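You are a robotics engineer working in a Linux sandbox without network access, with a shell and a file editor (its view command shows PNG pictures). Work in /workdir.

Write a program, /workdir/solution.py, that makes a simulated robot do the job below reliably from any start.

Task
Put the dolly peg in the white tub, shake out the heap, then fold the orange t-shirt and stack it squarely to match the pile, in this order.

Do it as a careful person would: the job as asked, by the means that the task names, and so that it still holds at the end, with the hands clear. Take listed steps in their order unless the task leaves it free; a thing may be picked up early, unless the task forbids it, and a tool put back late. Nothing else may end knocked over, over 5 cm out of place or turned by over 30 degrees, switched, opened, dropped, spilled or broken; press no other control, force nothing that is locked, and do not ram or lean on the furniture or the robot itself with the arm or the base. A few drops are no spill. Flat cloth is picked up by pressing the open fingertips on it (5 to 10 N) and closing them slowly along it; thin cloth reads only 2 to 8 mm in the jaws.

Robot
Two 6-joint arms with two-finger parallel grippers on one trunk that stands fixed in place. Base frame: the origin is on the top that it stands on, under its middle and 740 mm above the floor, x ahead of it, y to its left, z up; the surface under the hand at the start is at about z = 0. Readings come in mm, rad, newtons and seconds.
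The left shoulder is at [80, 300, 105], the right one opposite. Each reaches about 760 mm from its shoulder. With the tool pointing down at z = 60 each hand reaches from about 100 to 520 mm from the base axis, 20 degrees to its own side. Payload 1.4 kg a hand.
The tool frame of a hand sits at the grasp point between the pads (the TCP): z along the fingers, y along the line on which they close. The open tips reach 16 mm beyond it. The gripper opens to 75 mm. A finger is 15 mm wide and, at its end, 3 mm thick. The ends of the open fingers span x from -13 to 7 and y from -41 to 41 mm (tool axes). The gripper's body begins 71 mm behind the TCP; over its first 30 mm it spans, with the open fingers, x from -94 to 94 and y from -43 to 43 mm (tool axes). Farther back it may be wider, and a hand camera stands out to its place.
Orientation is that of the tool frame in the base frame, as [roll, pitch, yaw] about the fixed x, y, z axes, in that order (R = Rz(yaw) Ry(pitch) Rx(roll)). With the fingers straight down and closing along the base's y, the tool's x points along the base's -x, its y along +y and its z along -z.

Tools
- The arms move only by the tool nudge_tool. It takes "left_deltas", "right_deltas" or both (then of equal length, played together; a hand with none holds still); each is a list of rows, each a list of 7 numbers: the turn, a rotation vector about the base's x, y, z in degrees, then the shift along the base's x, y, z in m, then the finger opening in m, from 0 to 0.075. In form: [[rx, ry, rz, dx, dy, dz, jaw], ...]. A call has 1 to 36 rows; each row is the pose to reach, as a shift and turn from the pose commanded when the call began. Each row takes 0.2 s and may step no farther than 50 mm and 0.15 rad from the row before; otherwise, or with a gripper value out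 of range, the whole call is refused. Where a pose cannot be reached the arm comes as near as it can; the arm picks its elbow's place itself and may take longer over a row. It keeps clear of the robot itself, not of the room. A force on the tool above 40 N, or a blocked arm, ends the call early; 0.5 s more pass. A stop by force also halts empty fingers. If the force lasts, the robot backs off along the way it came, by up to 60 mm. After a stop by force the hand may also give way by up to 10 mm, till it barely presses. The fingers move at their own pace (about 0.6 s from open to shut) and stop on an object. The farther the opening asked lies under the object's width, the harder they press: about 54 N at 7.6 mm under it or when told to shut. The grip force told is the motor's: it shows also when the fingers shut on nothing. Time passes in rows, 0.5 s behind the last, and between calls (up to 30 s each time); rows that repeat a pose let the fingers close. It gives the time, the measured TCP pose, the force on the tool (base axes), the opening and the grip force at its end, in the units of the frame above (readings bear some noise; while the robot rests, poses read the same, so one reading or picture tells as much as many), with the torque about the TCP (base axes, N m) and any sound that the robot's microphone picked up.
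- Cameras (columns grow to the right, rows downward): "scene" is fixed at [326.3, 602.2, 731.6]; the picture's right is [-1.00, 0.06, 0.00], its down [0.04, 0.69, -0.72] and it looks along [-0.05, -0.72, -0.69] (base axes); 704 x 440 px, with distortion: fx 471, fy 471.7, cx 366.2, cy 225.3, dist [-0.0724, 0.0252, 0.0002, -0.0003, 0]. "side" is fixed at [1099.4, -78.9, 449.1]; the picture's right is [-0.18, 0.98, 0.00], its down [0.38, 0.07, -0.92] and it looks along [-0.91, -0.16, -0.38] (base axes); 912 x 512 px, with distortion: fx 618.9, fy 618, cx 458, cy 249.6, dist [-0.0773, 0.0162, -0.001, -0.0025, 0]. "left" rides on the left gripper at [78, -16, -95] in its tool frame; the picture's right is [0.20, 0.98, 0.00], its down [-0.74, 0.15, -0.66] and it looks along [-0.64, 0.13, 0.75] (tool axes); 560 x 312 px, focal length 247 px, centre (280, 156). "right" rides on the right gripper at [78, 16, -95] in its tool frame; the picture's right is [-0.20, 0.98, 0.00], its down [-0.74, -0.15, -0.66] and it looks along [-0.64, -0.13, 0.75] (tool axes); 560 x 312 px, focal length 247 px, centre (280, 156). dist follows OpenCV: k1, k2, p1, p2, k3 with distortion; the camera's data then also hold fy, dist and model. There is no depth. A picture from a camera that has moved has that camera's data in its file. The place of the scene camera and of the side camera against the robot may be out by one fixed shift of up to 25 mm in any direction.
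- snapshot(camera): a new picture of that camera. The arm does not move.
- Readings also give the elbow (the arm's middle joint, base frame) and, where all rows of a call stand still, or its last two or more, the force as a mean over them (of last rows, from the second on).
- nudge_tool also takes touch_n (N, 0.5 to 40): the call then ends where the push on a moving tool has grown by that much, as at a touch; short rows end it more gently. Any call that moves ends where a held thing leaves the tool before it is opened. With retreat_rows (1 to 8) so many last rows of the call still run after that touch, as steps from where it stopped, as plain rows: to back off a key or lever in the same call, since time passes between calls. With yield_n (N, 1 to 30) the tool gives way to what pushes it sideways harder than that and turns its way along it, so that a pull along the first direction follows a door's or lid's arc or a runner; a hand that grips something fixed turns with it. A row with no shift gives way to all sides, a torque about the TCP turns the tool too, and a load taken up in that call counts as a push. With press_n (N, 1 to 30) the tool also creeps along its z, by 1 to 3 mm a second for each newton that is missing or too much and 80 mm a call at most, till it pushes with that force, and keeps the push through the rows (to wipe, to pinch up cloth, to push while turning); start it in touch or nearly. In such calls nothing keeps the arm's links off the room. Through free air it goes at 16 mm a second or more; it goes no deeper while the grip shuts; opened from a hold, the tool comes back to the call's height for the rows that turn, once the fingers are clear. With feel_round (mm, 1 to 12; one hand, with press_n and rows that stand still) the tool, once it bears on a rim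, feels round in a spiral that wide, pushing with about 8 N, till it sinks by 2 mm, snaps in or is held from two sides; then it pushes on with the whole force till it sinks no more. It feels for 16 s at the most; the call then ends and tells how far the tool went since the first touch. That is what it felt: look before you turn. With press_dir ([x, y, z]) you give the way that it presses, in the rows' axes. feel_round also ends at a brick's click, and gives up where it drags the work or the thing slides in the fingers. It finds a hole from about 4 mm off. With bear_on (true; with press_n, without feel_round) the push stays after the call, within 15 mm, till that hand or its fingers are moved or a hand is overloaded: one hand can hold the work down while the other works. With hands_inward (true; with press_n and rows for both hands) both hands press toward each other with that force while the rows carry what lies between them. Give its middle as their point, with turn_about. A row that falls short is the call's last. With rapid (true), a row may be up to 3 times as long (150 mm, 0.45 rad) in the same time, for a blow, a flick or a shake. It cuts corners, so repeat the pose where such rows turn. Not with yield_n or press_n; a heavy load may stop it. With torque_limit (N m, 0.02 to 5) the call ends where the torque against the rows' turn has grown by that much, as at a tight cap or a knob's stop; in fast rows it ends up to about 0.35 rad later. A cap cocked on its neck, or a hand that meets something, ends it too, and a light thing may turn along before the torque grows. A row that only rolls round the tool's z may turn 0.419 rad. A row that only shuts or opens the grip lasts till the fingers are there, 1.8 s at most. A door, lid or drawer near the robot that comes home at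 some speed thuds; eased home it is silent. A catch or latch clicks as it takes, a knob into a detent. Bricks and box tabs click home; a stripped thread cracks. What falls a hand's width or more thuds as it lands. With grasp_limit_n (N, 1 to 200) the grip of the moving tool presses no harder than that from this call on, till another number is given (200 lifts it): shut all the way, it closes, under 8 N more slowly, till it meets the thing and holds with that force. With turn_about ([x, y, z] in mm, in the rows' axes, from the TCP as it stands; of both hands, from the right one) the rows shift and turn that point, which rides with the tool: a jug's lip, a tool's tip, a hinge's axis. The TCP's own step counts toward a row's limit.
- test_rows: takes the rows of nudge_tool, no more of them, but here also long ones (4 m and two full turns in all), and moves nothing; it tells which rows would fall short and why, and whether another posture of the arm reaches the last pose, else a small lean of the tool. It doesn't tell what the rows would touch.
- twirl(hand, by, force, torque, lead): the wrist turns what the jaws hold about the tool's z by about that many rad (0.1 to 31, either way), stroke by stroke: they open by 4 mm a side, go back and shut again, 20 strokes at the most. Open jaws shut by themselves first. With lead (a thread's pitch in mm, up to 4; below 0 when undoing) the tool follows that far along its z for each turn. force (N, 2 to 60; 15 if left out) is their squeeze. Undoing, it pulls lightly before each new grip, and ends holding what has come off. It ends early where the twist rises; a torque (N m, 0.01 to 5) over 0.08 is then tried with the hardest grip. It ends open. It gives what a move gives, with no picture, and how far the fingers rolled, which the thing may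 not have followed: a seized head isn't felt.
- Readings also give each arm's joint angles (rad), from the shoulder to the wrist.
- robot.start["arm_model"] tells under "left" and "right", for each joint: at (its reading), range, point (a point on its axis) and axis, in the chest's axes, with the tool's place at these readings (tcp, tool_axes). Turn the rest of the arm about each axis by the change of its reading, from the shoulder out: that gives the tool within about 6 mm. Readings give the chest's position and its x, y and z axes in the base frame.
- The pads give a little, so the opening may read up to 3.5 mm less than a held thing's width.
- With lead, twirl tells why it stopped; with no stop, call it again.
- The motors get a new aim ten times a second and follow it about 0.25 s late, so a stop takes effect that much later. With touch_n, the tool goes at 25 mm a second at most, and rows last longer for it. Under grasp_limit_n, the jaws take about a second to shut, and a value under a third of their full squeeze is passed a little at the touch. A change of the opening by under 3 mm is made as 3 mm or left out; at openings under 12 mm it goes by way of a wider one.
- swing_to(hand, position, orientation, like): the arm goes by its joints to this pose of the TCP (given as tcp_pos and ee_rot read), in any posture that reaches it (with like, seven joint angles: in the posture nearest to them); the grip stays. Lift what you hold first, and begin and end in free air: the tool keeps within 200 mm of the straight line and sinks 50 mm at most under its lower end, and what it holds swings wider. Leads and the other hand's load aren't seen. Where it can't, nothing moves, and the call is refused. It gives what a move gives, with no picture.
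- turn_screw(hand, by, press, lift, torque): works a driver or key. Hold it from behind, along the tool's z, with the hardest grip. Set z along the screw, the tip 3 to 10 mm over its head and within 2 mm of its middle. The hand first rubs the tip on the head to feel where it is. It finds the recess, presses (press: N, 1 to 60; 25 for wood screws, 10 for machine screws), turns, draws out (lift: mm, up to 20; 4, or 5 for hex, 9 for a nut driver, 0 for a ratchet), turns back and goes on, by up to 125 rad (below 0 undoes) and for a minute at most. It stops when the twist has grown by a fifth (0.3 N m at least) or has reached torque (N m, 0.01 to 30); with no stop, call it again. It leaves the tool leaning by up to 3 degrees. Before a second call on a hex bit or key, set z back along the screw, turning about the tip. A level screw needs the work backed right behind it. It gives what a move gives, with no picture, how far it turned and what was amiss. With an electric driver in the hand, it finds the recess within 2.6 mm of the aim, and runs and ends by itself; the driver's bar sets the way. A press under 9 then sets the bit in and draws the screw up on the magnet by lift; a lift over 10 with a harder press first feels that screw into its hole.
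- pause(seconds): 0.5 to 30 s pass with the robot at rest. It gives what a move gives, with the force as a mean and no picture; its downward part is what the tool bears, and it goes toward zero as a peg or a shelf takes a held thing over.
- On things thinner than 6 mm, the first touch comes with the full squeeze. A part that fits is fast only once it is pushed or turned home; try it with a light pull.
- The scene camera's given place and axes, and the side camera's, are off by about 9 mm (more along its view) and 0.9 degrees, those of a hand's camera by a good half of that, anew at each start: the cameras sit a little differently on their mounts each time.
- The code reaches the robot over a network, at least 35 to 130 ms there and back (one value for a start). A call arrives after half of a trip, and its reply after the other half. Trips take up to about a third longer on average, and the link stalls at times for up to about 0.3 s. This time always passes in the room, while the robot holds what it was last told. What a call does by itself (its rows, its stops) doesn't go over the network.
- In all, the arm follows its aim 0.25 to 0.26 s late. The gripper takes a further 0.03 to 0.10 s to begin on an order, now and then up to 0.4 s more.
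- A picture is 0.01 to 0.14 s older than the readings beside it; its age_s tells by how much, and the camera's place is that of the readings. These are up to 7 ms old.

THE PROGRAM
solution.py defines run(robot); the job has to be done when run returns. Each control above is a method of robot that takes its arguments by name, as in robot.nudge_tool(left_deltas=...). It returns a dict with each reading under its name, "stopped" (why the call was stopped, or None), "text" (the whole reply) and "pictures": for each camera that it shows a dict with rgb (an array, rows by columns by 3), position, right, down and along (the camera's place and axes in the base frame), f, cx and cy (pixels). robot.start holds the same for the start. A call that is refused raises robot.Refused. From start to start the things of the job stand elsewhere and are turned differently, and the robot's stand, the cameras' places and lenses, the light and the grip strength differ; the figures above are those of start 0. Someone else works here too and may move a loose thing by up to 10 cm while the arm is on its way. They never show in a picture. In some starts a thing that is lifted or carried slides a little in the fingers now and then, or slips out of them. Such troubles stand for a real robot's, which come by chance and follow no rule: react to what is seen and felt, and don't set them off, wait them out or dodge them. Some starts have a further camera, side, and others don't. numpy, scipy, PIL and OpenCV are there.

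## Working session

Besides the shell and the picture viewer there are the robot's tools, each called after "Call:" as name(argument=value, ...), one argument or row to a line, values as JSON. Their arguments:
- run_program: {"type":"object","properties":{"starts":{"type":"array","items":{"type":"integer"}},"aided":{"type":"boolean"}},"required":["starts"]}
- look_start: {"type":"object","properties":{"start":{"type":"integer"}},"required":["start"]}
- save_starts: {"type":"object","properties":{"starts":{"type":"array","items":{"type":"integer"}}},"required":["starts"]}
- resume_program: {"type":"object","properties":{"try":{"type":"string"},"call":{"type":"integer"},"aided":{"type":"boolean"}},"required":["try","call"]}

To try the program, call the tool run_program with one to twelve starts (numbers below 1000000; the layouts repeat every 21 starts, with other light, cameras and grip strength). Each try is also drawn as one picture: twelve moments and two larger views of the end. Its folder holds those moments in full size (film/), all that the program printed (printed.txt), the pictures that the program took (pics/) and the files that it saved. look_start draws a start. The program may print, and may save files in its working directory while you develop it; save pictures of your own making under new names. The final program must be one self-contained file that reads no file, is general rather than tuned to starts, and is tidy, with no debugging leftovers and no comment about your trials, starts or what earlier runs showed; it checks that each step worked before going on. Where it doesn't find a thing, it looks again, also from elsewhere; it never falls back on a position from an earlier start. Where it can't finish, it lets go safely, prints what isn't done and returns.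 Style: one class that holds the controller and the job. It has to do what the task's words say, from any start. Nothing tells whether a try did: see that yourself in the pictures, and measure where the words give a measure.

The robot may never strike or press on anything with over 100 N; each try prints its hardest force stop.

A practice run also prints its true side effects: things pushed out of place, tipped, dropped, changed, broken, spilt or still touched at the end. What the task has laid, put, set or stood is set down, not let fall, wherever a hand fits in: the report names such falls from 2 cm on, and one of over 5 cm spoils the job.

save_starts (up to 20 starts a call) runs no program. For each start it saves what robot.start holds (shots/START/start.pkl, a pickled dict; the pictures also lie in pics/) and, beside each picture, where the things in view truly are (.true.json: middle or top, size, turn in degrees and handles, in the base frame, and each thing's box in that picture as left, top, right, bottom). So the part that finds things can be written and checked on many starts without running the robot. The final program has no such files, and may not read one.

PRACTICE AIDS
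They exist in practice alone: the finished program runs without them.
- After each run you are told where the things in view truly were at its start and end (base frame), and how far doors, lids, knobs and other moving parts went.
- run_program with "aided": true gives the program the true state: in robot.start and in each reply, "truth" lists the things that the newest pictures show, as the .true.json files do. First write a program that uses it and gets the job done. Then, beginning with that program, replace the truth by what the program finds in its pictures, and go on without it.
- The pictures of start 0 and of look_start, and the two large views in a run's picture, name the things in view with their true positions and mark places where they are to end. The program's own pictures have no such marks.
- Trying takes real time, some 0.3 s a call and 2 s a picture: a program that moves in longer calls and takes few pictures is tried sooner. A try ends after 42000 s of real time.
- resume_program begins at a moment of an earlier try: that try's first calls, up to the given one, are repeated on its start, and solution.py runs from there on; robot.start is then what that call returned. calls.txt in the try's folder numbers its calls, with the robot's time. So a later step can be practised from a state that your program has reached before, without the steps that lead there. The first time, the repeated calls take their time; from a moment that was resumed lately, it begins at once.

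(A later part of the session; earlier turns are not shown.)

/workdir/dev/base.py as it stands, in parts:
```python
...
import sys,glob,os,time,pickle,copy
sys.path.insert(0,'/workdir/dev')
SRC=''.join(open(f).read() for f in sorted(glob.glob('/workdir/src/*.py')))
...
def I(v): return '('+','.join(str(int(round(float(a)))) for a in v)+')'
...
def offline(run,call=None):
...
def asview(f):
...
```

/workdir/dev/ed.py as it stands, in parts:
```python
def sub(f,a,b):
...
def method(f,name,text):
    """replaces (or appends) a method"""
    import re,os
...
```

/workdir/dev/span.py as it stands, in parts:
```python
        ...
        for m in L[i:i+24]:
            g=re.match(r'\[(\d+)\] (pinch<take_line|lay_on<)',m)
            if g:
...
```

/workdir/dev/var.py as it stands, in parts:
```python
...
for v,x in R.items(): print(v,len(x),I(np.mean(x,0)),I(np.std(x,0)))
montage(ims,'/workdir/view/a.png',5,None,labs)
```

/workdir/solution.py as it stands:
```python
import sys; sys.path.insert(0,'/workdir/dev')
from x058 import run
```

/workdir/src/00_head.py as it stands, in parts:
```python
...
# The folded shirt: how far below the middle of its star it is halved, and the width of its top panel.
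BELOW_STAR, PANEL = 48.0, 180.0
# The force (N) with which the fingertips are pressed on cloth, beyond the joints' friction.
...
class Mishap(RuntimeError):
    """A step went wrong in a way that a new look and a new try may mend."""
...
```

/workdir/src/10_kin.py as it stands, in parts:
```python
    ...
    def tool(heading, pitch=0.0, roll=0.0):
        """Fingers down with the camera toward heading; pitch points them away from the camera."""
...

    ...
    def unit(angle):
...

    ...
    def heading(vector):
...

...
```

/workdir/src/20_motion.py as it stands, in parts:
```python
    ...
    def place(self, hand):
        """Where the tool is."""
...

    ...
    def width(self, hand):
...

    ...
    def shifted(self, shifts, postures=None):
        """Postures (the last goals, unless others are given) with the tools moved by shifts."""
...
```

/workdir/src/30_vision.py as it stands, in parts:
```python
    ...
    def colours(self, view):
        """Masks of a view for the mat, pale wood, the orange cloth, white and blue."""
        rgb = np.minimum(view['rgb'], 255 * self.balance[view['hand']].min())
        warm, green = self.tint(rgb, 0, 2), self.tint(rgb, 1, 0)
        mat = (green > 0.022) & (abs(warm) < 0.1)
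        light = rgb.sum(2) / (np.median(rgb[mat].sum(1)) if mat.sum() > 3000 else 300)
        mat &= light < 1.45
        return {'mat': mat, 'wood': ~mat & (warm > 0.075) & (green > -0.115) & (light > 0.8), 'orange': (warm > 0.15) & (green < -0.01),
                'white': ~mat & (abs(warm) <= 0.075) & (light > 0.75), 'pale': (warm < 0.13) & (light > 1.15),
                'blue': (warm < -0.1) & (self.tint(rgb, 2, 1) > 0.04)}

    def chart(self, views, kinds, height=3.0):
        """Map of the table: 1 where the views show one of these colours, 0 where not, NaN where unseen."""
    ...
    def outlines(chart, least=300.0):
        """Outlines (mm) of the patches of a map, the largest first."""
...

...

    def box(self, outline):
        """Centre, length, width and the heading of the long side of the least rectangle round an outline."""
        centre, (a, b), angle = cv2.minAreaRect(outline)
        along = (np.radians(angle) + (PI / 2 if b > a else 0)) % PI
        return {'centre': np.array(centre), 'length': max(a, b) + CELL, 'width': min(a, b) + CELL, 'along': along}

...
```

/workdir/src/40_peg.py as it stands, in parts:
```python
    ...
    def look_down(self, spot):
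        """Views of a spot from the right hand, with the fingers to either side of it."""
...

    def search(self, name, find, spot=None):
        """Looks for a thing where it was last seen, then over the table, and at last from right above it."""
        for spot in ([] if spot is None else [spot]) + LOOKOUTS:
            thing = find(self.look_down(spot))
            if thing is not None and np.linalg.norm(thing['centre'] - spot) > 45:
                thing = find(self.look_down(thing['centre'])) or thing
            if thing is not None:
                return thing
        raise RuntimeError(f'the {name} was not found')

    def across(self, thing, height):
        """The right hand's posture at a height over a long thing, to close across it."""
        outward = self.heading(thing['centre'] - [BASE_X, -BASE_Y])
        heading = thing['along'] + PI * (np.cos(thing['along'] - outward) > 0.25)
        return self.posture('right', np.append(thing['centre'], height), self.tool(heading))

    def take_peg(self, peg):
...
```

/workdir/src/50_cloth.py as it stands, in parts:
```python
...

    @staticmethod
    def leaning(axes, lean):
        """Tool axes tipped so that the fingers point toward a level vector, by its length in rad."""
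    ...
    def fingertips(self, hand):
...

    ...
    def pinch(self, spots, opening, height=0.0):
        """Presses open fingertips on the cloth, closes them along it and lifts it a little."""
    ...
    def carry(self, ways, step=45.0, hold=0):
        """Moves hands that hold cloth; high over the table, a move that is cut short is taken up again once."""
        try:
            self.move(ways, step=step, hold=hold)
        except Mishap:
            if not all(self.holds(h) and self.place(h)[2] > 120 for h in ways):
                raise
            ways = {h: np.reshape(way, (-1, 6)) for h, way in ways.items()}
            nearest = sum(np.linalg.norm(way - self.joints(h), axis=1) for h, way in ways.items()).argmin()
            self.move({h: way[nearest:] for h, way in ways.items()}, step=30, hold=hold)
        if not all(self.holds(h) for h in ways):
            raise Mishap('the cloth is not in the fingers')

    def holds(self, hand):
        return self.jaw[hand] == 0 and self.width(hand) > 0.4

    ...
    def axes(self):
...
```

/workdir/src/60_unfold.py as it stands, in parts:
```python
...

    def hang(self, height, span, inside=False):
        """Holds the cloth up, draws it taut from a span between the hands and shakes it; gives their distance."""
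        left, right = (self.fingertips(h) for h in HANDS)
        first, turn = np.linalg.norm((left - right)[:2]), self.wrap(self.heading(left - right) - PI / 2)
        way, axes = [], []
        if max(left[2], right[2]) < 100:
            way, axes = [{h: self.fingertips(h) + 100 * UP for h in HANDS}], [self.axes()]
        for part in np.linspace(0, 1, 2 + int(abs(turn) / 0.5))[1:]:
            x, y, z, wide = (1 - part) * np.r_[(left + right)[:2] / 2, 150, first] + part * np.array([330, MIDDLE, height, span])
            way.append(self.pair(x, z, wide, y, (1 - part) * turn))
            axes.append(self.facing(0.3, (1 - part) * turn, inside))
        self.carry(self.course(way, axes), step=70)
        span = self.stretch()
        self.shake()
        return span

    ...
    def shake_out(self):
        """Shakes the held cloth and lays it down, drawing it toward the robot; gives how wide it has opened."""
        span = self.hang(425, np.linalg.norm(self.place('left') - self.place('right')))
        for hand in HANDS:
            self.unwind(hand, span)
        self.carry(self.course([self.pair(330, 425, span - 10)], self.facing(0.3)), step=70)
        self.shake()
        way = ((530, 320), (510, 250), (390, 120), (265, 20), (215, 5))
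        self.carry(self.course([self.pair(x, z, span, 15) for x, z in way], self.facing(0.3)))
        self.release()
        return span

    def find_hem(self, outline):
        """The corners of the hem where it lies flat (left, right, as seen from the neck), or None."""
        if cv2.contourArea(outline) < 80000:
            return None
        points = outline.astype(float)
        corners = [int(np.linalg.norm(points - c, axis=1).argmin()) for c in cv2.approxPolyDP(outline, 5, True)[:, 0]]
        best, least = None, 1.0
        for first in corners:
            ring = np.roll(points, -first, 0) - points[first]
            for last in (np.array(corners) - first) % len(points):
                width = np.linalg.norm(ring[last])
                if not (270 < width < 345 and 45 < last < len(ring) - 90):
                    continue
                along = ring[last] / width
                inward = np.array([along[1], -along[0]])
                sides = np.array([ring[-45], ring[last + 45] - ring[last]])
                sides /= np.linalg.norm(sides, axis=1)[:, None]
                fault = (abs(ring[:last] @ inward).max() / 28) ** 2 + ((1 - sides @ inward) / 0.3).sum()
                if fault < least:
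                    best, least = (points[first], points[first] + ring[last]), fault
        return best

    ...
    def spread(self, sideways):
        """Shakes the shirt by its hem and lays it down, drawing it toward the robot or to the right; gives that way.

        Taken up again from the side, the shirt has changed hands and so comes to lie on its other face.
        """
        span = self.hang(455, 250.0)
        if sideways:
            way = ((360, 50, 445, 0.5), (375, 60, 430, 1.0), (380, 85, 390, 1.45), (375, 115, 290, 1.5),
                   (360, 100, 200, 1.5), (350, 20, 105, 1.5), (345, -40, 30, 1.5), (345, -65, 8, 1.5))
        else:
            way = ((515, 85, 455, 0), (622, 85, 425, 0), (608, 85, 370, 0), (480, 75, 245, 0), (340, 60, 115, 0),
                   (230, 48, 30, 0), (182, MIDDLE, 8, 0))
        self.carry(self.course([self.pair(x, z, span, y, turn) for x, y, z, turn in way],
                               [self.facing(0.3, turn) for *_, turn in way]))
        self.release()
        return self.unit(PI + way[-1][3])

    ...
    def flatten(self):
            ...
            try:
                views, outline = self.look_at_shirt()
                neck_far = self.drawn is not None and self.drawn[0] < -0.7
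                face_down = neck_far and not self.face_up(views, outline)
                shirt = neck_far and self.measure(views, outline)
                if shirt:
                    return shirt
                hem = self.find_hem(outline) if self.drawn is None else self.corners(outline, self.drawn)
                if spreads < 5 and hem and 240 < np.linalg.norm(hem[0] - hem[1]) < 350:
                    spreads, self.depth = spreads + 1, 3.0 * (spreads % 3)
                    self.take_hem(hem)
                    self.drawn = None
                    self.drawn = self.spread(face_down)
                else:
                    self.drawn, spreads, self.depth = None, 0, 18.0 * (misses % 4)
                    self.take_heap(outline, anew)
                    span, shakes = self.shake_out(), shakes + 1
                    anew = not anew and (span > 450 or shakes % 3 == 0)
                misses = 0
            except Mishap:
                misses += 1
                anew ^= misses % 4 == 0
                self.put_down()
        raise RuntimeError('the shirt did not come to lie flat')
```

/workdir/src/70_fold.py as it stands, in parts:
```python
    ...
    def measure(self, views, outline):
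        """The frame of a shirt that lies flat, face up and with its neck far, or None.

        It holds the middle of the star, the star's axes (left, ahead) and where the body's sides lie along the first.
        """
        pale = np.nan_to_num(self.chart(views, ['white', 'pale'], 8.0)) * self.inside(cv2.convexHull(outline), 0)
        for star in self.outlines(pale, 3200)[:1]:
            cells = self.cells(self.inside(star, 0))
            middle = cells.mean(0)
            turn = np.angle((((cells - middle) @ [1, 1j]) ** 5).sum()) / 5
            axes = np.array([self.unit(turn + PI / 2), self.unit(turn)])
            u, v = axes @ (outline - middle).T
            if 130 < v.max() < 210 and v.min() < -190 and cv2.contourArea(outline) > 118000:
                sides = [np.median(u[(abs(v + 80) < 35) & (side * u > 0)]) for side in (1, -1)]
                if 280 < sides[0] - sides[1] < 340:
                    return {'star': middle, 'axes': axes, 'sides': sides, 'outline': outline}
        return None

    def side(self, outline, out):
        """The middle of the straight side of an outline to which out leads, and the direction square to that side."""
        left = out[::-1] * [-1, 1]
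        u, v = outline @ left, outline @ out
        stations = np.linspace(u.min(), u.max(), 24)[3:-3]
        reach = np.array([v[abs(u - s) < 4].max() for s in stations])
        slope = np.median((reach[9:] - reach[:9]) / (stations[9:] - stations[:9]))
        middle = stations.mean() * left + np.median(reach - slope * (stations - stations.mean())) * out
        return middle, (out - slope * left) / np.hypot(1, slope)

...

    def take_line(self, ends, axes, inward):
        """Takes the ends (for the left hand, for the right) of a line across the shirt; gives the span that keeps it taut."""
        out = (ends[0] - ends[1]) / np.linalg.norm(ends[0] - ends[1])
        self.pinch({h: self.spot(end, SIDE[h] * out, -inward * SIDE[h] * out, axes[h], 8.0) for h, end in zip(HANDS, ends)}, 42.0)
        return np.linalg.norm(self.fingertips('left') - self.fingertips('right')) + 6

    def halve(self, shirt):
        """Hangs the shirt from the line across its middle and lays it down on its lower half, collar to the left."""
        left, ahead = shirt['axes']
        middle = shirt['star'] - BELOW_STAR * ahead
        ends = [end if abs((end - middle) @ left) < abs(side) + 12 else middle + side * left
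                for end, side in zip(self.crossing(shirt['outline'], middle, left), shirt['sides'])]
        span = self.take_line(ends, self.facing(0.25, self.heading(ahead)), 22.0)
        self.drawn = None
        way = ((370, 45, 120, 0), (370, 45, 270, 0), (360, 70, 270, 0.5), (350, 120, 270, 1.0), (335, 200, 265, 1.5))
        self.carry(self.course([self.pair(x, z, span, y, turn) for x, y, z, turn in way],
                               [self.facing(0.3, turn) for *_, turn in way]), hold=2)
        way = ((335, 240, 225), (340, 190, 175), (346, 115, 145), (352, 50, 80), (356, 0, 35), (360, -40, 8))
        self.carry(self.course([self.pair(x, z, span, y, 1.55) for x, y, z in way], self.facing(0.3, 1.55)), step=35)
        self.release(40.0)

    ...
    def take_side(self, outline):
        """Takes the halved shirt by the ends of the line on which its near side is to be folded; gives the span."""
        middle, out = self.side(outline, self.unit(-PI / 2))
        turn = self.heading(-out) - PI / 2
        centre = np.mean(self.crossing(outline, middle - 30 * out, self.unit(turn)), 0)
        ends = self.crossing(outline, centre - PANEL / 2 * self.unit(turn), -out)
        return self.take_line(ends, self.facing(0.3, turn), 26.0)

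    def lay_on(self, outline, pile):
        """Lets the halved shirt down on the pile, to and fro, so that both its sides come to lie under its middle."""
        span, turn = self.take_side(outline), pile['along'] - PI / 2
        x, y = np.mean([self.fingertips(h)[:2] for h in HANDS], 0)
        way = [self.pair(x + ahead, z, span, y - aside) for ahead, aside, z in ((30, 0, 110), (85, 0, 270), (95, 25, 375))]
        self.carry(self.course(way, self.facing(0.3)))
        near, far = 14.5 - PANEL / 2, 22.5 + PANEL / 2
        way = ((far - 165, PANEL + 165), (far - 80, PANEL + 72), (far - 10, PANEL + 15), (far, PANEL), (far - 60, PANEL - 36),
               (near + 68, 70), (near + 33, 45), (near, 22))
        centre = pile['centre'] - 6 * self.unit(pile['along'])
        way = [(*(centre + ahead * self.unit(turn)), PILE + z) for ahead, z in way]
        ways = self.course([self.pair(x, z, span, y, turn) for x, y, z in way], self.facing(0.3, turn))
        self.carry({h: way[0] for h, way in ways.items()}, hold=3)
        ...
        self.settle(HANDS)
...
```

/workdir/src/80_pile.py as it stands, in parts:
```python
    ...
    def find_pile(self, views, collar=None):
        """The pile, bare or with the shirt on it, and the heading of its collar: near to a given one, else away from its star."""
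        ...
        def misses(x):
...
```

```bash
cd /workdir; cp -r src backup/src_ctx15; cat > /tmp/e.py <<'EOF'
import sys; sys.path.insert(0,'/workdir/dev')
from ed import *
sub('50',"            if not all(self.holds(h) and self.place(h)[2] > 120 for h in ways):",
 "            if 'left the tool' in str(self.state['stopped']) or not all(self.holds(h) and self.place(h)[2] > 120 for h in ways):")
sub('50',"self.width(hand) > 0.4","self.width(hand) > 0.9")
method('50','facing','''
    def facing(self, lean, turn=0.0):
        """Tools side by side that lean toward each other, with the cameras outside."""
        return {h: self.tool(turn + SIDE[h] * PI / 2, lean) for h in HANDS}
''')
method('50','stretch','''
    def stretch(self, widest):
        """Draws the hands apart until the cloth between them is taut, or to the widest span; gives their distance."""
        for _ in range(16):
            span = self.place('left')[1] - self.place('right')[1]
            if span > widest or self.aim('left')[0][1] - self.aim('right')[0][1] > span + 15:
                break
            self.carry(self.shifted({h: np.array([0, 13.0 * SIDE[h], 0]) for h in HANDS}))
        return span
''')
sub('60',"def hang(self, height, span, inside=False):","def hang(self, height, span, widest):")
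sub('60',"self.facing(0.3, (1 - part) * turn, inside)","self.facing(0.3, (1 - part) * turn)")
sub('60',"span = self.stretch()","span = self.stretch(widest)")
sub('60',"self.place('left') - self.place('right')))","self.place('left') - self.place('right')), 560.0)")
sub('60',"self.hang(455, 250.0)","self.hang(455, 250.0, 360.0)")
sub('60',"if spreads < 5 and hem and 240","if spreads < 5 and misses < 2 and hem and 240")
sub('60',"None, 0, 18.0 * (misses % 4)","None, 0, 18.0 * max(misses - 1, 0)")
sub('60',"""                misses += 1
                anew ^= misses % 4 == 0
""","""                misses = (misses + 1) % 5
                anew ^= misses == 0
""")
sub('70',"if 130 < v.max() < 210 and v.min() < -190 and cv2.contourArea(outline) > 118000:",
         "if 130 < v.max() < 210 and v.min() < -150 and abs(turn) < 0.27 and cv2.contourArea(outline) > 108000:")
method('70','take_line','''
    def take_line(self, ends, axes, inward):
        """Takes a line across the shirt, so far inward of its ends (left, right); gives the distance of the hands."""
        out = (ends[0] - ends[1]) / np.linalg.norm(ends[0] - ends[1])
        self.pinch({h: self.spot(end, SIDE[h] * out, -by * SIDE[h] * out, axes[h], 8.0)
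                    for h, end, by in zip(HANDS, ends, inward)}, 42.0)
        return np.linalg.norm(self.fingertips('left') - self.fingertips('right'))
''')
sub('70',"self.heading(ahead)), 22.0)","self.heading(ahead)), (22, 22)) + 6")
sub('70',"        return self.take_line(ends, self.facing(0.3, turn), 26.0)","""        span = self.take_line(ends, self.facing(0.3, turn), (28, 17))
        if self.width('left') < 3.3 and not self.depth:
            raise Mishap('the lower layer is not in the fingers')
        return span + 20""")
sub('70',"""        way = ((far - 165, PANEL + 165), (far - 80, PANEL + 72), (far - 10, PANEL + 15), (far, PANEL), (far - 60, PANEL - 36),
               (near + 68, 70), (near + 33, 45), (near, 22))
        centre = pile['centre'] - 6 * self.unit(pile['along'])
""","""        way = ((far - 200, PANEL + 165), (far - 190, PANEL + 45), (far - 120, PANEL), (far - 50, PANEL), (far + 22, PANEL + 5),
               (far - 5, PANEL - 6), (far - 60, PANEL - 36), (near + 68, 70), (near + 33, 45), (near, 22))
        centre = pile['centre'] - 11.5 * self.unit(pile['along'])
""")
sub('00',"BELOW_STAR, PANEL = 48.0, 180.0","BELOW_STAR, PANEL = 47.0, 180.0")
method('40','search','''
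    def search(self, name, find, spot=None):
        """Looks for a thing where it was last seen, then over the table, and at last from right above it."""
        seen = []
        for spot in ([] if spot is None else [spot]) + LOOKOUTS:
            views = self.look_down(spot)
            seen += views
            thing = find(views)
            guess = thing or find(seen)
            if guess and (not thing or np.linalg.norm(thing['centre'] - spot) > 45):
                views = self.look_down(guess['centre'])
                thing = find(views) or thing or find(views + seen)
            if thing:
                return thing
        raise RuntimeError(f'the {name} was not found')
''')
EOF
python3 /tmp/e.py; cat > /tmp/t.py <<'EOF'
import sys; sys.path.insert(0,'/workdir/dev')
from base import *
j=offline('058_start68',98)
fs=[f'/workdir/runs/058_start68/p{n:03d}_right.pkl' for n in range(77,100,2)]
vs=[asview(f) for f in fs]
for k in range(2,13,2):
    a=j.find_pile(vs[k-2:k]); b=j.find_pile(vs[:k])
    print(k,a,b, [ (I(j.box(o)['centre']),round(j.box(o)['length']),round(j.box(o)['width'])) for o in j.outlines(j.chart(vs[k-2:k],['blue'],PILE-8),3000)])
print([ (t['name'],t.get('centre')) for v in vs for t in (v['truth'] or []) if 'blue' in t['name']][:1])
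im=np.vstack([np.hstack([cv2.imread(f.replace('.pkl','.png')) for f in fs[i:i+2]]) for i in (0,4,6)])
cv2.imwrite('/workdir/view/a.png',im)
EOF
python3 /tmp/t.py
```

```text
2 None None [('(800,-246)', 187, 126)]
4 None {'centre': array([ 804.61, -194.12]), 'length': 224.9834442138672, 'width': 185.25466918945312, 'along': np.float64(1.5586018453214783), 'height': 42.0} [('(838,-171)', 255, 158)]
6 None {'centre': array([ 805., -192.]), 'length': 222.0, 'width': 184.0, 'along': np.float64(1.5707963267948966), 'height': 42.0} [('(804,-211)', 182, 180)]
8 None {'centre': array([ 805.29, -193.19]), 'length': 218.36968994140625, 'width': 184.2521209716797, 'along': np.float64(1.5499658796966238), 'height': 42.0} [('(768,-161)', 239, 151)]
10 None {'centre': array([ 805.25, -193.2 ]), 'length': 218.33401489257812, 'width': 184.25662231445312, 'along': np.float64(1.5495231291653981), 'height': 42.0} [('(796,-217)', 188, 172)]
12 None {'centre': array([ 805.25, -193.2 ]), 'length': 218.33401489257812, 'width': 184.25662231445312, 'along': np.float64(1.5495231291653981), 'height': 42.0} []
[('folded blue t-shirt', [797.0, -202.0, 31.0])]
```

View /workdir/view/a.png

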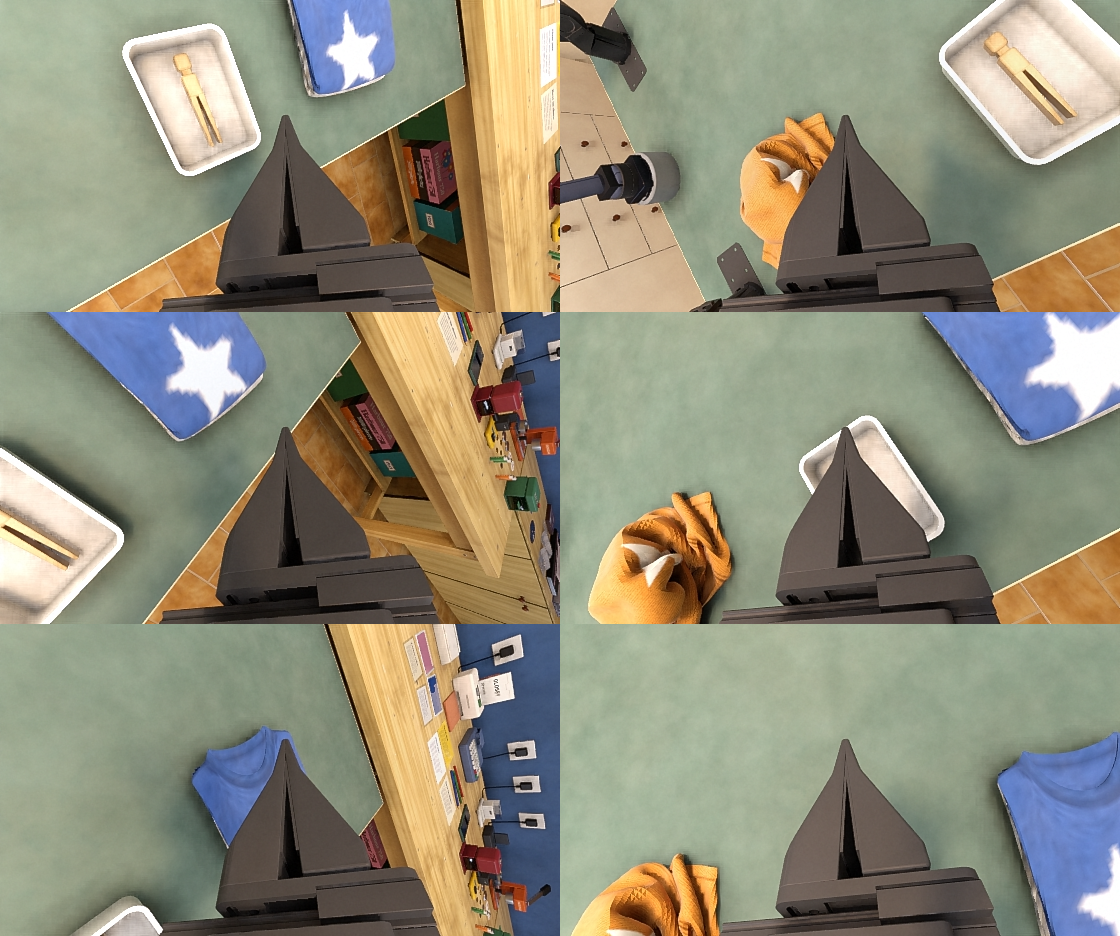

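```bash
cd /workdir; cat src/*.py > solution.py; python3 - <<'EOF'
import ast,re
s=open('/workdir/solution.py').read(); t=ast.parse(s)
names=[n.id for a in t.body if isinstance(a,ast.Assign) for tt in a.targets for n in ast.walk(tt) if isinstance(n,ast.Name)]
print('unused constants',[n for n in names if len(re.findall(r'\b'+n+r'\b',s))<2])
meths=[f.name for c in t.body if isinstance(c,ast.ClassDef) for f in c.body if isinstance(f,ast.FunctionDef)]
print('unused methods',[m for m in meths if not re.search(r'\.'+m+r'\b',s)], 'dups',[m for m in set(meths) if meths.count(m)>1])
print('longest',sorted((len(l),i+1) for i,l in enumerate(s.split('\n')))[-12:], len(s.split('\n')))
for c in t.body:
    if isinstance(c,ast.ClassDef):
        for f in c.body:
            if isinstance(f,ast.FunctionDef):
                used={n.id for n in ast.walk(f) if isinstance(n,ast.Name) and isinstance(n.ctx,ast.Load)}
                st={n.id for n in ast.walk(f) if isinstance(n,ast.Name) and isinstance(n.ctx,ast.Store)}|{a.arg for a in f.args.args}
                u=st-used-{'_'}
                if u: print(f.name,u)
EOF
python3 -m pyflakes solution.py 2>&1 | head; grep -n "fit_calibration\|return misses(x)" solution.py; grep -ln fit_calibration dev/*.py; awk 'length>125{print FILENAME": "FNR": "length}' src/*.py
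```

```text
unused constants []
unused methods ['__init__', 'leaning'] dups []
longest [(124, 1360), (125, 706), (126, 816), (126, 1380), (127, 754), (127, 1145), (127, 1315), (128, 830), (129, 927), (129, 1202), (130, 1158), (136, 545)] 1411
box {'self'}
find_hem {'self'}
side {'self'}
python3.13: No module named pyflakes
476:        self.fit_calibration(views)
478:    def fit_calibration(self, views):
512:        return misses(x)
src/30_vision.py: 160: 136
src/50_cloth.py: 22: 127
src/50_cloth.py: 84: 126
src/50_cloth.py: 98: 128
src/60_unfold.py: 43: 129
src/70_fold.py: 85: 127
src/80_pile.py: 5: 130
src/80_pile.py: 49: 129
src/90_job.py: 17: 127
src/90_job.py: 82: 126
```

```bash
cd /workdir; cat > /tmp/e.py <<'EOF'
import sys; sys.path.insert(0,'/workdir/dev')
from ed import *
method('50','leaning','')
sub('30',"        return misses(x)\n","")
sub('30',"""        return {'mat': mat, 'wood': ~mat & (warm > 0.075) & (green > -0.115) & (light > 0.8), 'orange': (warm > 0.15) & (green < -0.01),
                'white': ~mat & (abs(warm) <= 0.075) & (light > 0.75), 'pale': (warm < 0.13) & (light > 1.15),
""","""        return {'wood': ~mat & (warm > 0.075) & (green > -0.115) & (light > 0.8),
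                'orange': (warm > 0.15) & (green < -0.01),
                'white': ~mat & (abs(warm) <= 0.075) & (light > 0.75),
                'pale': (warm < 0.13) & (light > 1.15),
""")
sub('30','"""Masks of a view for the mat, pale wood, the orange cloth, white and blue."""','"""Masks of a view for the colours that stand out from the green mat."""')
sub('30',"    def box(self, outline):","    @staticmethod\n    def box(outline):")
sub('60',"    def find_hem(self, outline):","    @staticmethod\n    def find_hem(outline):")
sub('70',"    def side(self, outline, out):","    @staticmethod\n    def side(outline, out):")
sub('50',"""            if 'left the tool' in str(self.state['stopped']) or not all(self.holds(h) and self.place(h)[2] > 120 for h in ways):
""","""            slipped = 'left the tool' in str(self.state['stopped'])
            if slipped or not all(self.holds(h) and self.place(h)[2] > 120 for h in ways):
""")
EOF
python3 /tmp/e.py; grep -n "'mat'" src/*.py; cat src/*.py > solution.py; python3 -c "import solution; print(solution.Job)"; sed -n 18,36p src/50_cloth.py; grep -h "left the tool" runs/058_start65/log.txt | cut -c1-200 | head -3
```

```text
<class 'solution.Job'>
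                views += self.look_down(spot)
        raise RuntimeError('the shirt was not found')

    def spot(self, tip, out, offset, axes, play=80.0):
        """A grasp at an offset from a tip of the outline; out leads off the cloth, play lets the tip wander along its edge."""
        out = out / np.linalg.norm(out)
        return {'tip': np.array(tip, float), 'out': out, 'offset': offset - self.depth * out, 'axes': axes, 'play': play}

    def closing(self, hand, point, line):
        """Upright tool axes that close along a line, with the camera on the side that suits the arm."""
        natural = self.heading(point - [BASE_X, SIDE[hand] * BASE_Y]) + PI - 0.45 * SIDE[hand]
        camera = self.heading(line) + PI / 2
        return self.tool(camera + PI * (np.cos(camera - natural) < 0))

    def fingertips(self, hand):
        point, axes = self.aim(hand)
        return point + TIP * axes[:, 2]

    def grasps(self, spots, height):
[144] hang<hang t=190/1769 stopped in row 6 (right hand): the held thing left the tool; the commanded pose is now the measured one |l (390,172,355) e(0,0,0) F(0,1,-1) w=2.6 |r (397,-81,360) e(0,0,0) F
     > stopped in row 6 (right hand): the held thing left the tool; the commanded pose is now the measured one
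```

Call:
run_program(
  starts=[100,101,102,103,104,105,106,107,108,109,110,111],
)

```text
start 100: the program ran to its end; ended at 595 s after 413 calls; force stops 0; side effects: none; picture: runs/059_start100/film.png
truly, at the start (base frame, mm): dolly peg middle [444.0, -259.0, 9.0], turned -5.0 degrees; dolly tub top [554.0, -298.0, 4.0], turned 15.0 degrees; orange t-shirt middle [236.0, -197.0, 32.0], its own corners (two of the hem, then the upper outer ends) [[240.0, -276.0, 1.0], [231.0, -204.0, 1.0], [334.0, -148.0, 1.0], [159.0, -252.0, 1.0]], the middle of its top edge [258.0, -113.0, 5.0], 21% lying open; white tub middle [554.0, -298.0, 23.0], turned 15.0 degrees; folded blue t-shirt middle [765.0, -226.0, 31.0], turned -3.0 degrees; folded white t-shirt middle [776.0, -228.0, 10.0], turned -5.0 degrees
truly, at the end (base frame, mm): dolly peg middle [555.0, -286.0, 13.0], turned 16.0 degrees; dolly tub top [559.0, -287.0, 4.0], turned 16.0 degrees; orange t-shirt middle [779.0, -246.0, 56.0], its own corners (two of the hem, then the upper outer ends) [[764.0, -154.0, 43.0], [788.0, -159.0, 45.0], [751.0, -231.0, 49.0], [820.0, -222.0, 65.0]], the middle of its top edge [764.0, -128.0, 43.0], 29% lying open

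start 101: the program ran to its end; ended at 1076 s after 695 calls; force stops 0; side effects: none; picture: runs/059_start101/film.png
truly, at the start (base frame, mm): dolly peg middle [458.0, -271.0, 9.0], turned 7.0 degrees; dolly tub top [545.0, -275.0, 4.0], turned 1.0 degrees; orange t-shirt middle [236.0, -197.0, 32.0], its own corners (two of the hem, then the upper outer ends) [[240.0, -276.0, 1.0], [231.0, -204.0, 1.0], [334.0, -148.0, 1.0], [159.0, -252.0, 1.0]], the middle of its top edge [258.0, -113.0, 5.0], 21% lying open; white tub middle [545.0, -275.0, 23.0], turned 1.0 degrees; round pocket frame middle [312.0, 218.0, -180.0], turned -180.0 degrees; folded blue t-shirt middle [748.0, -221.0, 31.0], turned 20.0 degrees; green glass wedge middle [167.0, 312.0, -183.0], turned 96.0 degrees; folded white t-shirt middle [753.0, -218.0, 10.0], turned 17.0 degrees; red glass wedge middle [97.0, 312.0, -183.0], turned -76.0 degrees; slab glass board middle [97.0, 228.0, -196.0], turned 180.0 degrees
truly, at the end (base frame, mm): dolly peg middle [546.0, -263.0, 13.0], turned -5.0 degrees; dolly tub top [545.0, -264.0, 4.0], turned -1.0 degrees; orange t-shirt middle [745.0, -219.0, 55.0], its own corners (two of the hem, then the upper outer ends) [[700.0, -141.0, 43.0], [718.0, -158.0, 43.0], [696.0, -230.0, 50.0], [749.0, -172.0, 56.0]], the middle of its top edge [721.0, -103.0, 43.0], 28% lying open

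start 102: the program ran to its end; ended at 611 s after 420 calls; force stops 0; side effects: none; picture: runs/059_start102/film.png
truly, at the start (base frame, mm): dolly peg middle [450.0, -252.0, 9.0], turned 2.0 degrees; dolly tub top [542.0, -285.0, 4.0], turned -6.0 degrees; orange t-shirt middle [236.0, -197.0, 32.0], its own corners (two of the hem, then the upper outer ends) [[240.0, -276.0, 1.0], [231.0, -204.0, 1.0], [334.0, -148.0, 1.0], [159.0, -252.0, 1.0]], the middle of its top edge [258.0, -113.0, 5.0], 21% lying open; white tub middle [542.0, -285.0, 23.0], turned -6.0 degrees; folded blue t-shirt middle [770.0, -180.0, 31.0], turned 14.0 degrees; folded white t-shirt middle [772.0, -178.0, 10.0], turned 11.0 degrees
truly, at the end (base frame, mm): dolly peg middle [547.0, -282.0, 13.0], turned -6.0 degrees; dolly tub top [545.0, -276.0, 4.0], turned -6.0 degrees; orange t-shirt middle [771.0, -191.0, 54.0], its own corners (two of the hem, then the upper outer ends) [[690.0, -96.0, 43.0], [762.0, -115.0, 43.0], [745.0, -202.0, 45.0], [761.0, -153.0, 59.0]], the middle of its top edge [750.0, -81.0, 46.0], 29% lying open

start 103: the program ran to its end; ended at 532 s after 361 calls; force stops 0; side effects: none; picture: runs/059_start103/film.png
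truly, at the start (base frame, mm): dolly peg middle [450.0, -277.0, 9.0], turned 3.0 degrees; dolly tub top [542.0, -281.0, 4.0], turned -7.0 degrees; orange t-shirt middle [254.0, -203.0, 32.0], its own corners (two of the hem, then the upper outer ends) [[250.0, -124.0, 1.0], [259.0, -196.0, 1.0], [156.0, -252.0, 1.0], [331.0, -148.0, 1.0]], the middle of its top edge [232.0, -287.0, 5.0], 21% lying open; white tub middle [542.0, -281.0, 23.0], turned -7.0 degrees; folded blue t-shirt middle [756.0, -229.0, 31.0], turned -7.0 degrees; folded white t-shirt middle [770.0, -232.0, 10.0], turned -9.0 degrees
truly, at the end (base frame, mm): dolly peg middle [540.0, -281.0, 13.0], turned -6.0 degrees; dolly tub top [542.0, -274.0, 4.0], turned -6.0 degrees; orange t-shirt middle [760.0, -228.0, 55.0], its own corners (two of the hem, then the upper outer ends) [[772.0, -137.0, 43.0], [794.0, -127.0, 48.0], [723.0, -234.0, 49.0], [807.0, -193.0, 56.0]], the middle of its top edge [773.0, -119.0, 50.0], 27% lying open

start 104: the program ran to its end; ended at 540 s after 364 calls; force stops 0; side effects: tee pile was pushed out of place; picture: runs/059_start104/film.png
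truly, at the start (base frame, mm): dolly peg middle [435.0, -228.0, 9.0], turned -7.0 degrees; dolly tub top [549.0, -244.0, 4.0], turned 3.0 degrees; orange t-shirt middle [254.0, -203.0, 32.0], its own corners (two of the hem, then the upper outer ends) [[250.0, -124.0, 1.0], [259.0, -196.0, 1.0], [156.0, -252.0, 1.0], [331.0, -148.0, 1.0]], the middle of its top edge [232.0, -287.0, 5.0], 21% lying open; white tub middle [549.0, -244.0, 23.0], turned 3.0 degrees; folded blue t-shirt middle [800.0, -194.0, 31.0], turned 35.0 degrees; folded white t-shirt middle [811.0, -192.0, 10.0], turned 33.0 degrees
truly, at the end (base frame, mm): dolly peg middle [546.0, -234.0, 13.0], turned 178.0 degrees; dolly tub top [546.0, -235.0, 4.0], turned 2.0 degrees; orange t-shirt middle [793.0, -272.0, 57.0], its own corners (two of the hem, then the upper outer ends) [[771.0, -189.0, 46.0], [789.0, -182.0, 48.0], [769.0, -289.0, 46.0], [819.0, -226.0, 64.0]], the middle of its top edge [766.0, -165.0, 46.0], 27% lying open; white tub middle [546.0, -235.0, 23.0], turned 2.0 degrees; folded blue t-shirt middle [788.0, -250.0, 31.0], turned 15.0 degrees; folded white t-shirt middle [789.0, -250.0, 10.0], turned 14.0 degrees
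Stopped: the pile has come to stand beside its place
Not done: put the pile and the tub back in their places

start 105: the program ran to its end; ended at 955 s after 618 calls; force stops 3, the hardest at 47 N; side effects: none; picture: runs/059_start105/film.png
truly, at the start (base frame, mm): dolly peg middle [442.0, -236.0, 9.0], turned -20.0 degrees; dolly tub top [552.0, -265.0, 4.0], turned -1.0 degrees; orange t-shirt middle [254.0, -203.0, 32.0], its own corners (two of the hem, then the upper outer ends) [[250.0, -124.0, 1.0], [259.0, -196.0, 1.0], [156.0, -252.0, 1.0], [331.0, -148.0, 1.0]], the middle of its top edge [232.0, -287.0, 5.0], 21% lying open; white tub middle [552.0, -265.0, 23.0], turned -1.0 degrees; folded blue t-shirt middle [807.0, -180.0, 31.0], turned -5.0 degrees; folded white t-shirt middle [819.0, -182.0, 10.0], turned -7.0 degrees
truly, at the end (base frame, mm): dolly peg middle [561.0, -258.0, 13.0], turned 177.0 degrees; dolly tub top [556.0, -257.0, 4.0], turned -1.0 degrees; orange t-shirt middle [369.0, 61.0, 9.0], its own corners (two of the hem, then the upper outer ends) [[235.0, 162.0, 10.0], [518.0, 122.0, 2.0], [506.0, 46.0, 1.0], [210.0, 93.0, 25.0]], the middle of its top edge [368.0, 170.0, 6.0], 46% lying open
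Stopped: an arm is stuck
Not done: shake out, fold and stack the shirt

start 106: the program ran to its end; ended at 646 s after 432 calls; force stops 0; side effects: none; picture: runs/059_start106/film.png
truly, at the start (base frame, mm): dolly peg middle [451.0, -272.0, 9.0], turned 3.0 degrees; dolly tub top [538.0, -276.0, 4.0], turned 2.0 degrees; orange t-shirt middle [236.0, -197.0, 32.0], its own corners (two of the hem, then the upper outer ends) [[240.0, -276.0, 1.0], [231.0, -204.0, 1.0], [334.0, -148.0, 1.0], [159.0, -252.0, 1.0]], the middle of its top edge [258.0, -113.0, 5.0], 21% lying open; white tub middle [538.0, -276.0, 23.0], turned 2.0 degrees; fretwork board middle [527.0, 228.0, -190.0], turned 180.0 degrees; folded blue t-shirt middle [761.0, -186.0, 31.0], turned 28.0 degrees; folded white t-shirt middle [773.0, -184.0, 10.0], turned 25.0 degrees; slab glass board middle [97.0, 228.0, -196.0], turned 180.0 degrees
truly, at the end (base frame, mm): dolly peg middle [539.0, -268.0, 13.0], turned -3.0 degrees; dolly tub top [536.0, -268.0, 4.0], turned 2.0 degrees; orange t-shirt middle [768.0, -192.0, 54.0], its own corners (two of the hem, then the upper outer ends) [[688.0, -120.0, 43.0], [746.0, -96.0, 43.0], [745.0, -206.0, 45.0], [783.0, -139.0, 51.0]], the middle of its top edge [705.0, -104.0, 47.0], 28% lying open

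start 107: the program ran to its end; ended at 962 s after 622 calls; force stops 0; side effects: none; picture: runs/059_start107/film.png
truly, at the start (base frame, mm): dolly peg middle [447.0, -257.0, 9.0], turned -1.0 degrees; dolly tub top [536.0, -271.0, 4.0], turned 1.0 degrees; orange t-shirt middle [254.0, -203.0, 32.0], its own corners (two of the hem, then the upper outer ends) [[250.0, -124.0, 1.0], [259.0, -196.0, 1.0], [156.0, -252.0, 1.0], [331.0, -148.0, 1.0]], the middle of its top edge [232.0, -287.0, 5.0], 21% lying open; white tub middle [536.0, -271.0, 23.0], turned 1.0 degrees; folded blue t-shirt middle [763.0, -242.0, 31.0], turned 20.0 degrees; folded white t-shirt middle [769.0, -239.0, 10.0], turned 17.0 degrees
truly, at the end (base frame, mm): dolly peg middle [543.0, -247.0, 13.0], turned -4.0 degrees; dolly tub top [539.0, -257.0, 4.0], turned 1.0 degrees; orange t-shirt middle [768.0, -246.0, 54.0], its own corners (two of the hem, then the upper outer ends) [[722.0, -147.0, 46.0], [757.0, -141.0, 43.0], [728.0, -247.0, 43.0], [803.0, -219.0, 54.0]], the middle of its top edge [730.0, -147.0, 53.0], 28% lying open

start 108: the program ran to its end; ended at 1274 s after 834 calls; force stops 0; side effects: none; picture: runs/059_start108/film.png
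truly, at the start (base frame, mm): dolly peg middle [444.0, -224.0, 9.0], turned 10.0 degrees; dolly tub top [545.0, -240.0, 4.0], turned -1.0 degrees; orange t-shirt middle [254.0, -203.0, 32.0], its own corners (two of the hem, then the upper outer ends) [[250.0, -124.0, 1.0], [259.0, -196.0, 1.0], [156.0, -252.0, 1.0], [331.0, -148.0, 1.0]], the middle of its top edge [232.0, -287.0, 5.0], 21% lying open; white tub middle [545.0, -240.0, 23.0], turned -1.0 degrees; folded blue t-shirt middle [812.0, -163.0, 31.0], turned 30.0 degrees
truly, at the end (base frame, mm): dolly peg middle [548.0, -227.0, 13.0], turned -2.0 degrees; dolly tub top [549.0, -230.0, 4.0], turned 0.0 degrees; orange t-shirt middle [813.0, -169.0, 54.0], its own corners (two of the hem, then the upper outer ends) [[733.0, -90.0, 46.0], [774.0, -72.0, 43.0], [745.0, -151.0, 43.0], [840.0, -151.0, 53.0]], the middle of its top edge [755.0, -87.0, 49.0], 28% lying open

start 109: the program ran to its end; ended at 634 s after 438 calls; force stops 0; side effects: none; picture: runs/059_start109/film.png
truly, at the start (base frame, mm): dolly peg middle [447.0, -279.0, 9.0], turned 13.0 degrees; dolly tub top [542.0, -308.0, 4.0], turned 4.0 degrees; orange t-shirt middle [236.0, -197.0, 32.0], its own corners (two of the hem, then the upper outer ends) [[240.0, -276.0, 1.0], [231.0, -204.0, 1.0], [334.0, -148.0, 1.0], [159.0, -252.0, 1.0]], the middle of its top edge [258.0, -113.0, 5.0], 21% lying open; white tub middle [542.0, -308.0, 23.0], turned 4.0 degrees; folded blue t-shirt middle [777.0, -206.0, 31.0], turned 20.0 degrees; folded white t-shirt middle [783.0, -204.0, 10.0], turned 18.0 degrees
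truly, at the end (base frame, mm): dolly peg middle [549.0, -295.0, 13.0], turned 5.0 degrees; dolly tub top [545.0, -289.0, 4.0], turned 5.0 degrees; orange t-shirt middle [789.0, -209.0, 54.0], its own corners (two of the hem, then the upper outer ends) [[736.0, -126.0, 52.0], [803.0, -97.0, 43.0], [752.0, -212.0, 48.0], [808.0, -150.0, 59.0]], the middle of its top edge [753.0, -107.0, 46.0], 28% lying open

start 110: the program ran to its end; ended at 553 s after 387 calls; force stops 0; side effects: none; picture: runs/059_start110/film.png
truly, at the start (base frame, mm): dolly peg middle [454.0, -317.0, 9.0], turned 17.0 degrees; dolly tub top [552.0, -258.0, 4.0], turned -1.0 degrees; orange t-shirt middle [254.0, -203.0, 32.0], its own corners (two of the hem, then the upper outer ends) [[250.0, -124.0, 1.0], [259.0, -196.0, 1.0], [156.0, -252.0, 1.0], [331.0, -148.0, 1.0]], the middle of its top edge [232.0, -287.0, 5.0], 21% lying open; white tub middle [552.0, -258.0, 23.0], turned -1.0 degrees; folded blue t-shirt middle [797.0, -202.0, 31.0], turned -3.0 degrees; folded white t-shirt middle [808.0, -204.0, 10.0], turned -6.0 degrees
truly, at the end (base frame, mm): dolly peg middle [557.0, -249.0, 13.0], turned -4.0 degrees; dolly tub top [555.0, -249.0, 4.0], turned 0.0 degrees; orange t-shirt middle [794.0, -216.0, 54.0], its own corners (two of the hem, then the upper outer ends) [[788.0, -110.0, 48.0], [837.0, -119.0, 43.0], [764.0, -180.0, 43.0], [844.0, -204.0, 51.0]], the middle of its top edge [794.0, -109.0, 53.0], 27% lying open

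start 111: the program ran to its end; ended at 527 s after 361 calls; force stops 0; side effects: none; picture: runs/059_start111/film.png
truly, at the start (base frame, mm): dolly peg middle [446.0, -257.0, 9.0], turned 2.0 degrees; dolly tub top [544.0, -294.0, 4.0], turned 2.0 degrees; orange t-shirt middle [254.0, -203.0, 32.0], its own corners (two of the hem, then the upper outer ends) [[250.0, -124.0, 1.0], [259.0, -196.0, 1.0], [156.0, -252.0, 1.0], [331.0, -148.0, 1.0]], the middle of its top edge [232.0, -287.0, 5.0], 21% lying open; white tub middle [544.0, -294.0, 23.0], turned 2.0 degrees; folded blue t-shirt middle [763.0, -157.0, 31.0], turned 5.0 degrees; folded white t-shirt middle [768.0, -155.0, 10.0], turned 2.0 degrees
truly, at the end (base frame, mm): dolly peg middle [555.0, -287.0, 13.0], turned 1.0 degrees; dolly tub top [550.0, -282.0, 4.0], turned 3.0 degrees; orange t-shirt middle [773.0, -162.0, 54.0], its own corners (two of the hem, then the upper outer ends) [[772.0, -70.0, 45.0], [799.0, -56.0, 43.0], [736.0, -151.0, 42.0], [808.0, -145.0, 51.0]], the middle of its top edge [752.0, -55.0, 47.0], 27% lying open
```

```bash
cd /workdir; cp solution.py backup/solution_059.py; ls runs/059_start100 runs/059_start100/film; ls runs/059_start100/pics | tail -8; tail -12 runs/059_start105/calls.txt | cut -c1-250; cat dev/endv.py dev/pk.py
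```

```text
runs/059_start100:
calls.txt
film
film.png
pics
printed.txt
solution.py

runs/059_start100/film:
00_0s.png
01_23s.png
02_46s.png
03_81s.png
04_109s.png
05_139s.png
06_179s.png
07_228s.png
08_284s.png
09_394s.png
10_490s.png
11_595s.png
444_right.json
444_right.png
446_right.json
446_right.png
457_right.json
457_right.png
459_right.json
459_right.png
604 933.8 s nudge_tool
605 935.3 s nudge_tool
606 939.1 s nudge_tool
607 943.7 s nudge_tool
608 945.2 s nudge_tool
609 946.4 s nudge_tool
610 948.0 s nudge_tool
611 950.5 s nudge_tool
612 950.5 s snapshot
613 952.4 s nudge_tool
614 952.5 s snapshot
615 954.8 s nudge_tool
"""endv.py RUN [starts]: crops of the last scene/side pictures round the blue shirt"""
import sys; sys.path.insert(0,'/workdir/dev')
from sv import *
run=sys.argv[1]; only=sys.argv[2:]; ims=[];labs=[]; H=int(os.environ.get('H',300))
for d in sorted(glob.glob(f'/workdir/runs/{run}_*'),key=lambda d:int(d.split('start')[-1].split('_')[0])):
    k=d.split('start')[-1]
    if only and k not in only: continue
    for cam in os.environ.get('K','scene,side').split(','):
        f=sorted(glob.glob(f'{d}/p*_{cam}.pkl'))
        if not f: continue
        p=P(f[-1]); t=[t for t in p['truth'] or [] if t['name'].startswith('orange')]
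        if not t: continue
        e=np.array(t[0]['centre'])-[0,0,12]-p['position']; z=e@p['along']; c=(float(p['cx']+p['f']*(e@p['right'])/z),float(p['cy']+p['f']*(e@p['down'])/z)); w=int(190*p['f']/z)
        im=cv2.getRectSubPix(np.ascontiguousarray(p['rgb'][...,::-1]),(2*w,int(1.6*w)),c); ims.append(cv2.resize(im,(int(H*1.25),H),interpolation=cv2.INTER_CUBIC)); labs.append(f'{k} {cam}')
montage(ims,'/workdir/view/a.png',min(len(ims),int(os.environ.get('C',4))),None,labs)
"""pk.py RUN [starts]: the packet from above as the program sees it, with the true pile"""
import sys; sys.path.insert(0,'/workdir/dev')
from sv import *
import re
run=sys.argv[1]; only=sys.argv[2:]; ims=[];labs=[]; S=float(os.environ.get('S',1.2))
for d in sorted(glob.glob(f'/workdir/runs/{run}_*'),key=lambda d:int(d.split('start')[-1].split('_')[0])):
    r=d.split('/')[-1]; k=r.split('start')[-1]
    if only and k not in only: continue
    L=open(d+'/log.txt').read().split('\n')
    for i,l in enumerate(L):
        if not l.startswith('PACKET'): continue
        call=int(l.split()[1]); t=[m for m in L[:i] if m.startswith('TRUE laid')][-1]; m=re.search(r'blue (\S+) (\S+)',t)
        if m: c=np.array(eval(m[1]),float); a=np.radians(float(m[2]))
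        else: p=offline(r,call).blocks['pile']; c=p['centre']; a=p['along']-PI/2
        j=offline(r,call); v=views(r,call,2)[0]; A=np.array([Job.unit(a),Job.unit(a+PI/2)])
        n=int(300*S); g=(np.arange(n)-n/2)/S; U,W=np.meshgrid(g,-g); pts=np.dstack([c[0]+U*A[0,0]+W*A[1,0],c[1]+U*A[0,1]+W*A[1,1],np.full(U.shape,60.)])
        px=np.float32(j.project(v,pts)-0.5); raw=P(sorted(glob.glob(f'{d}/p*_right.pkl'),key=lambda f:abs(int(f.split('/p')[-1][:3])-call+2))[0])['rgb']
        im=cv2.remap(np.ascontiguousarray(raw[...,::-1]),px[...,0],px[...,1],cv2.INTER_CUBIC)
        f=lambda p:(int(n/2+p[0]*S),int(n/2-p[1]*S)); cv2.rectangle(im,f((-94.5,114.5)),f((94.5,-114.5)),(255,255,0),1)
        if 'orange' in t:
            for e,mm in enumerate(re.findall(r'\([-\d,]+\)',t.split('orange')[1])[:7]): cv2.circle(im,f((np.array(eval(mm))[:2]-c)@A.T),3,(0,0,255) if e<4 else (255,0,255) if e==4 else (0,255,0),1)
        ims.append(im); labs.append(k+' '+open(d+'/printed.txt').readline().strip().split('cap')[0]+L[i+1][7:9])
montage(ims,'/workdir/view/a.png',min(len(ims),int(os.environ.get('C',4))),None,labs)
```

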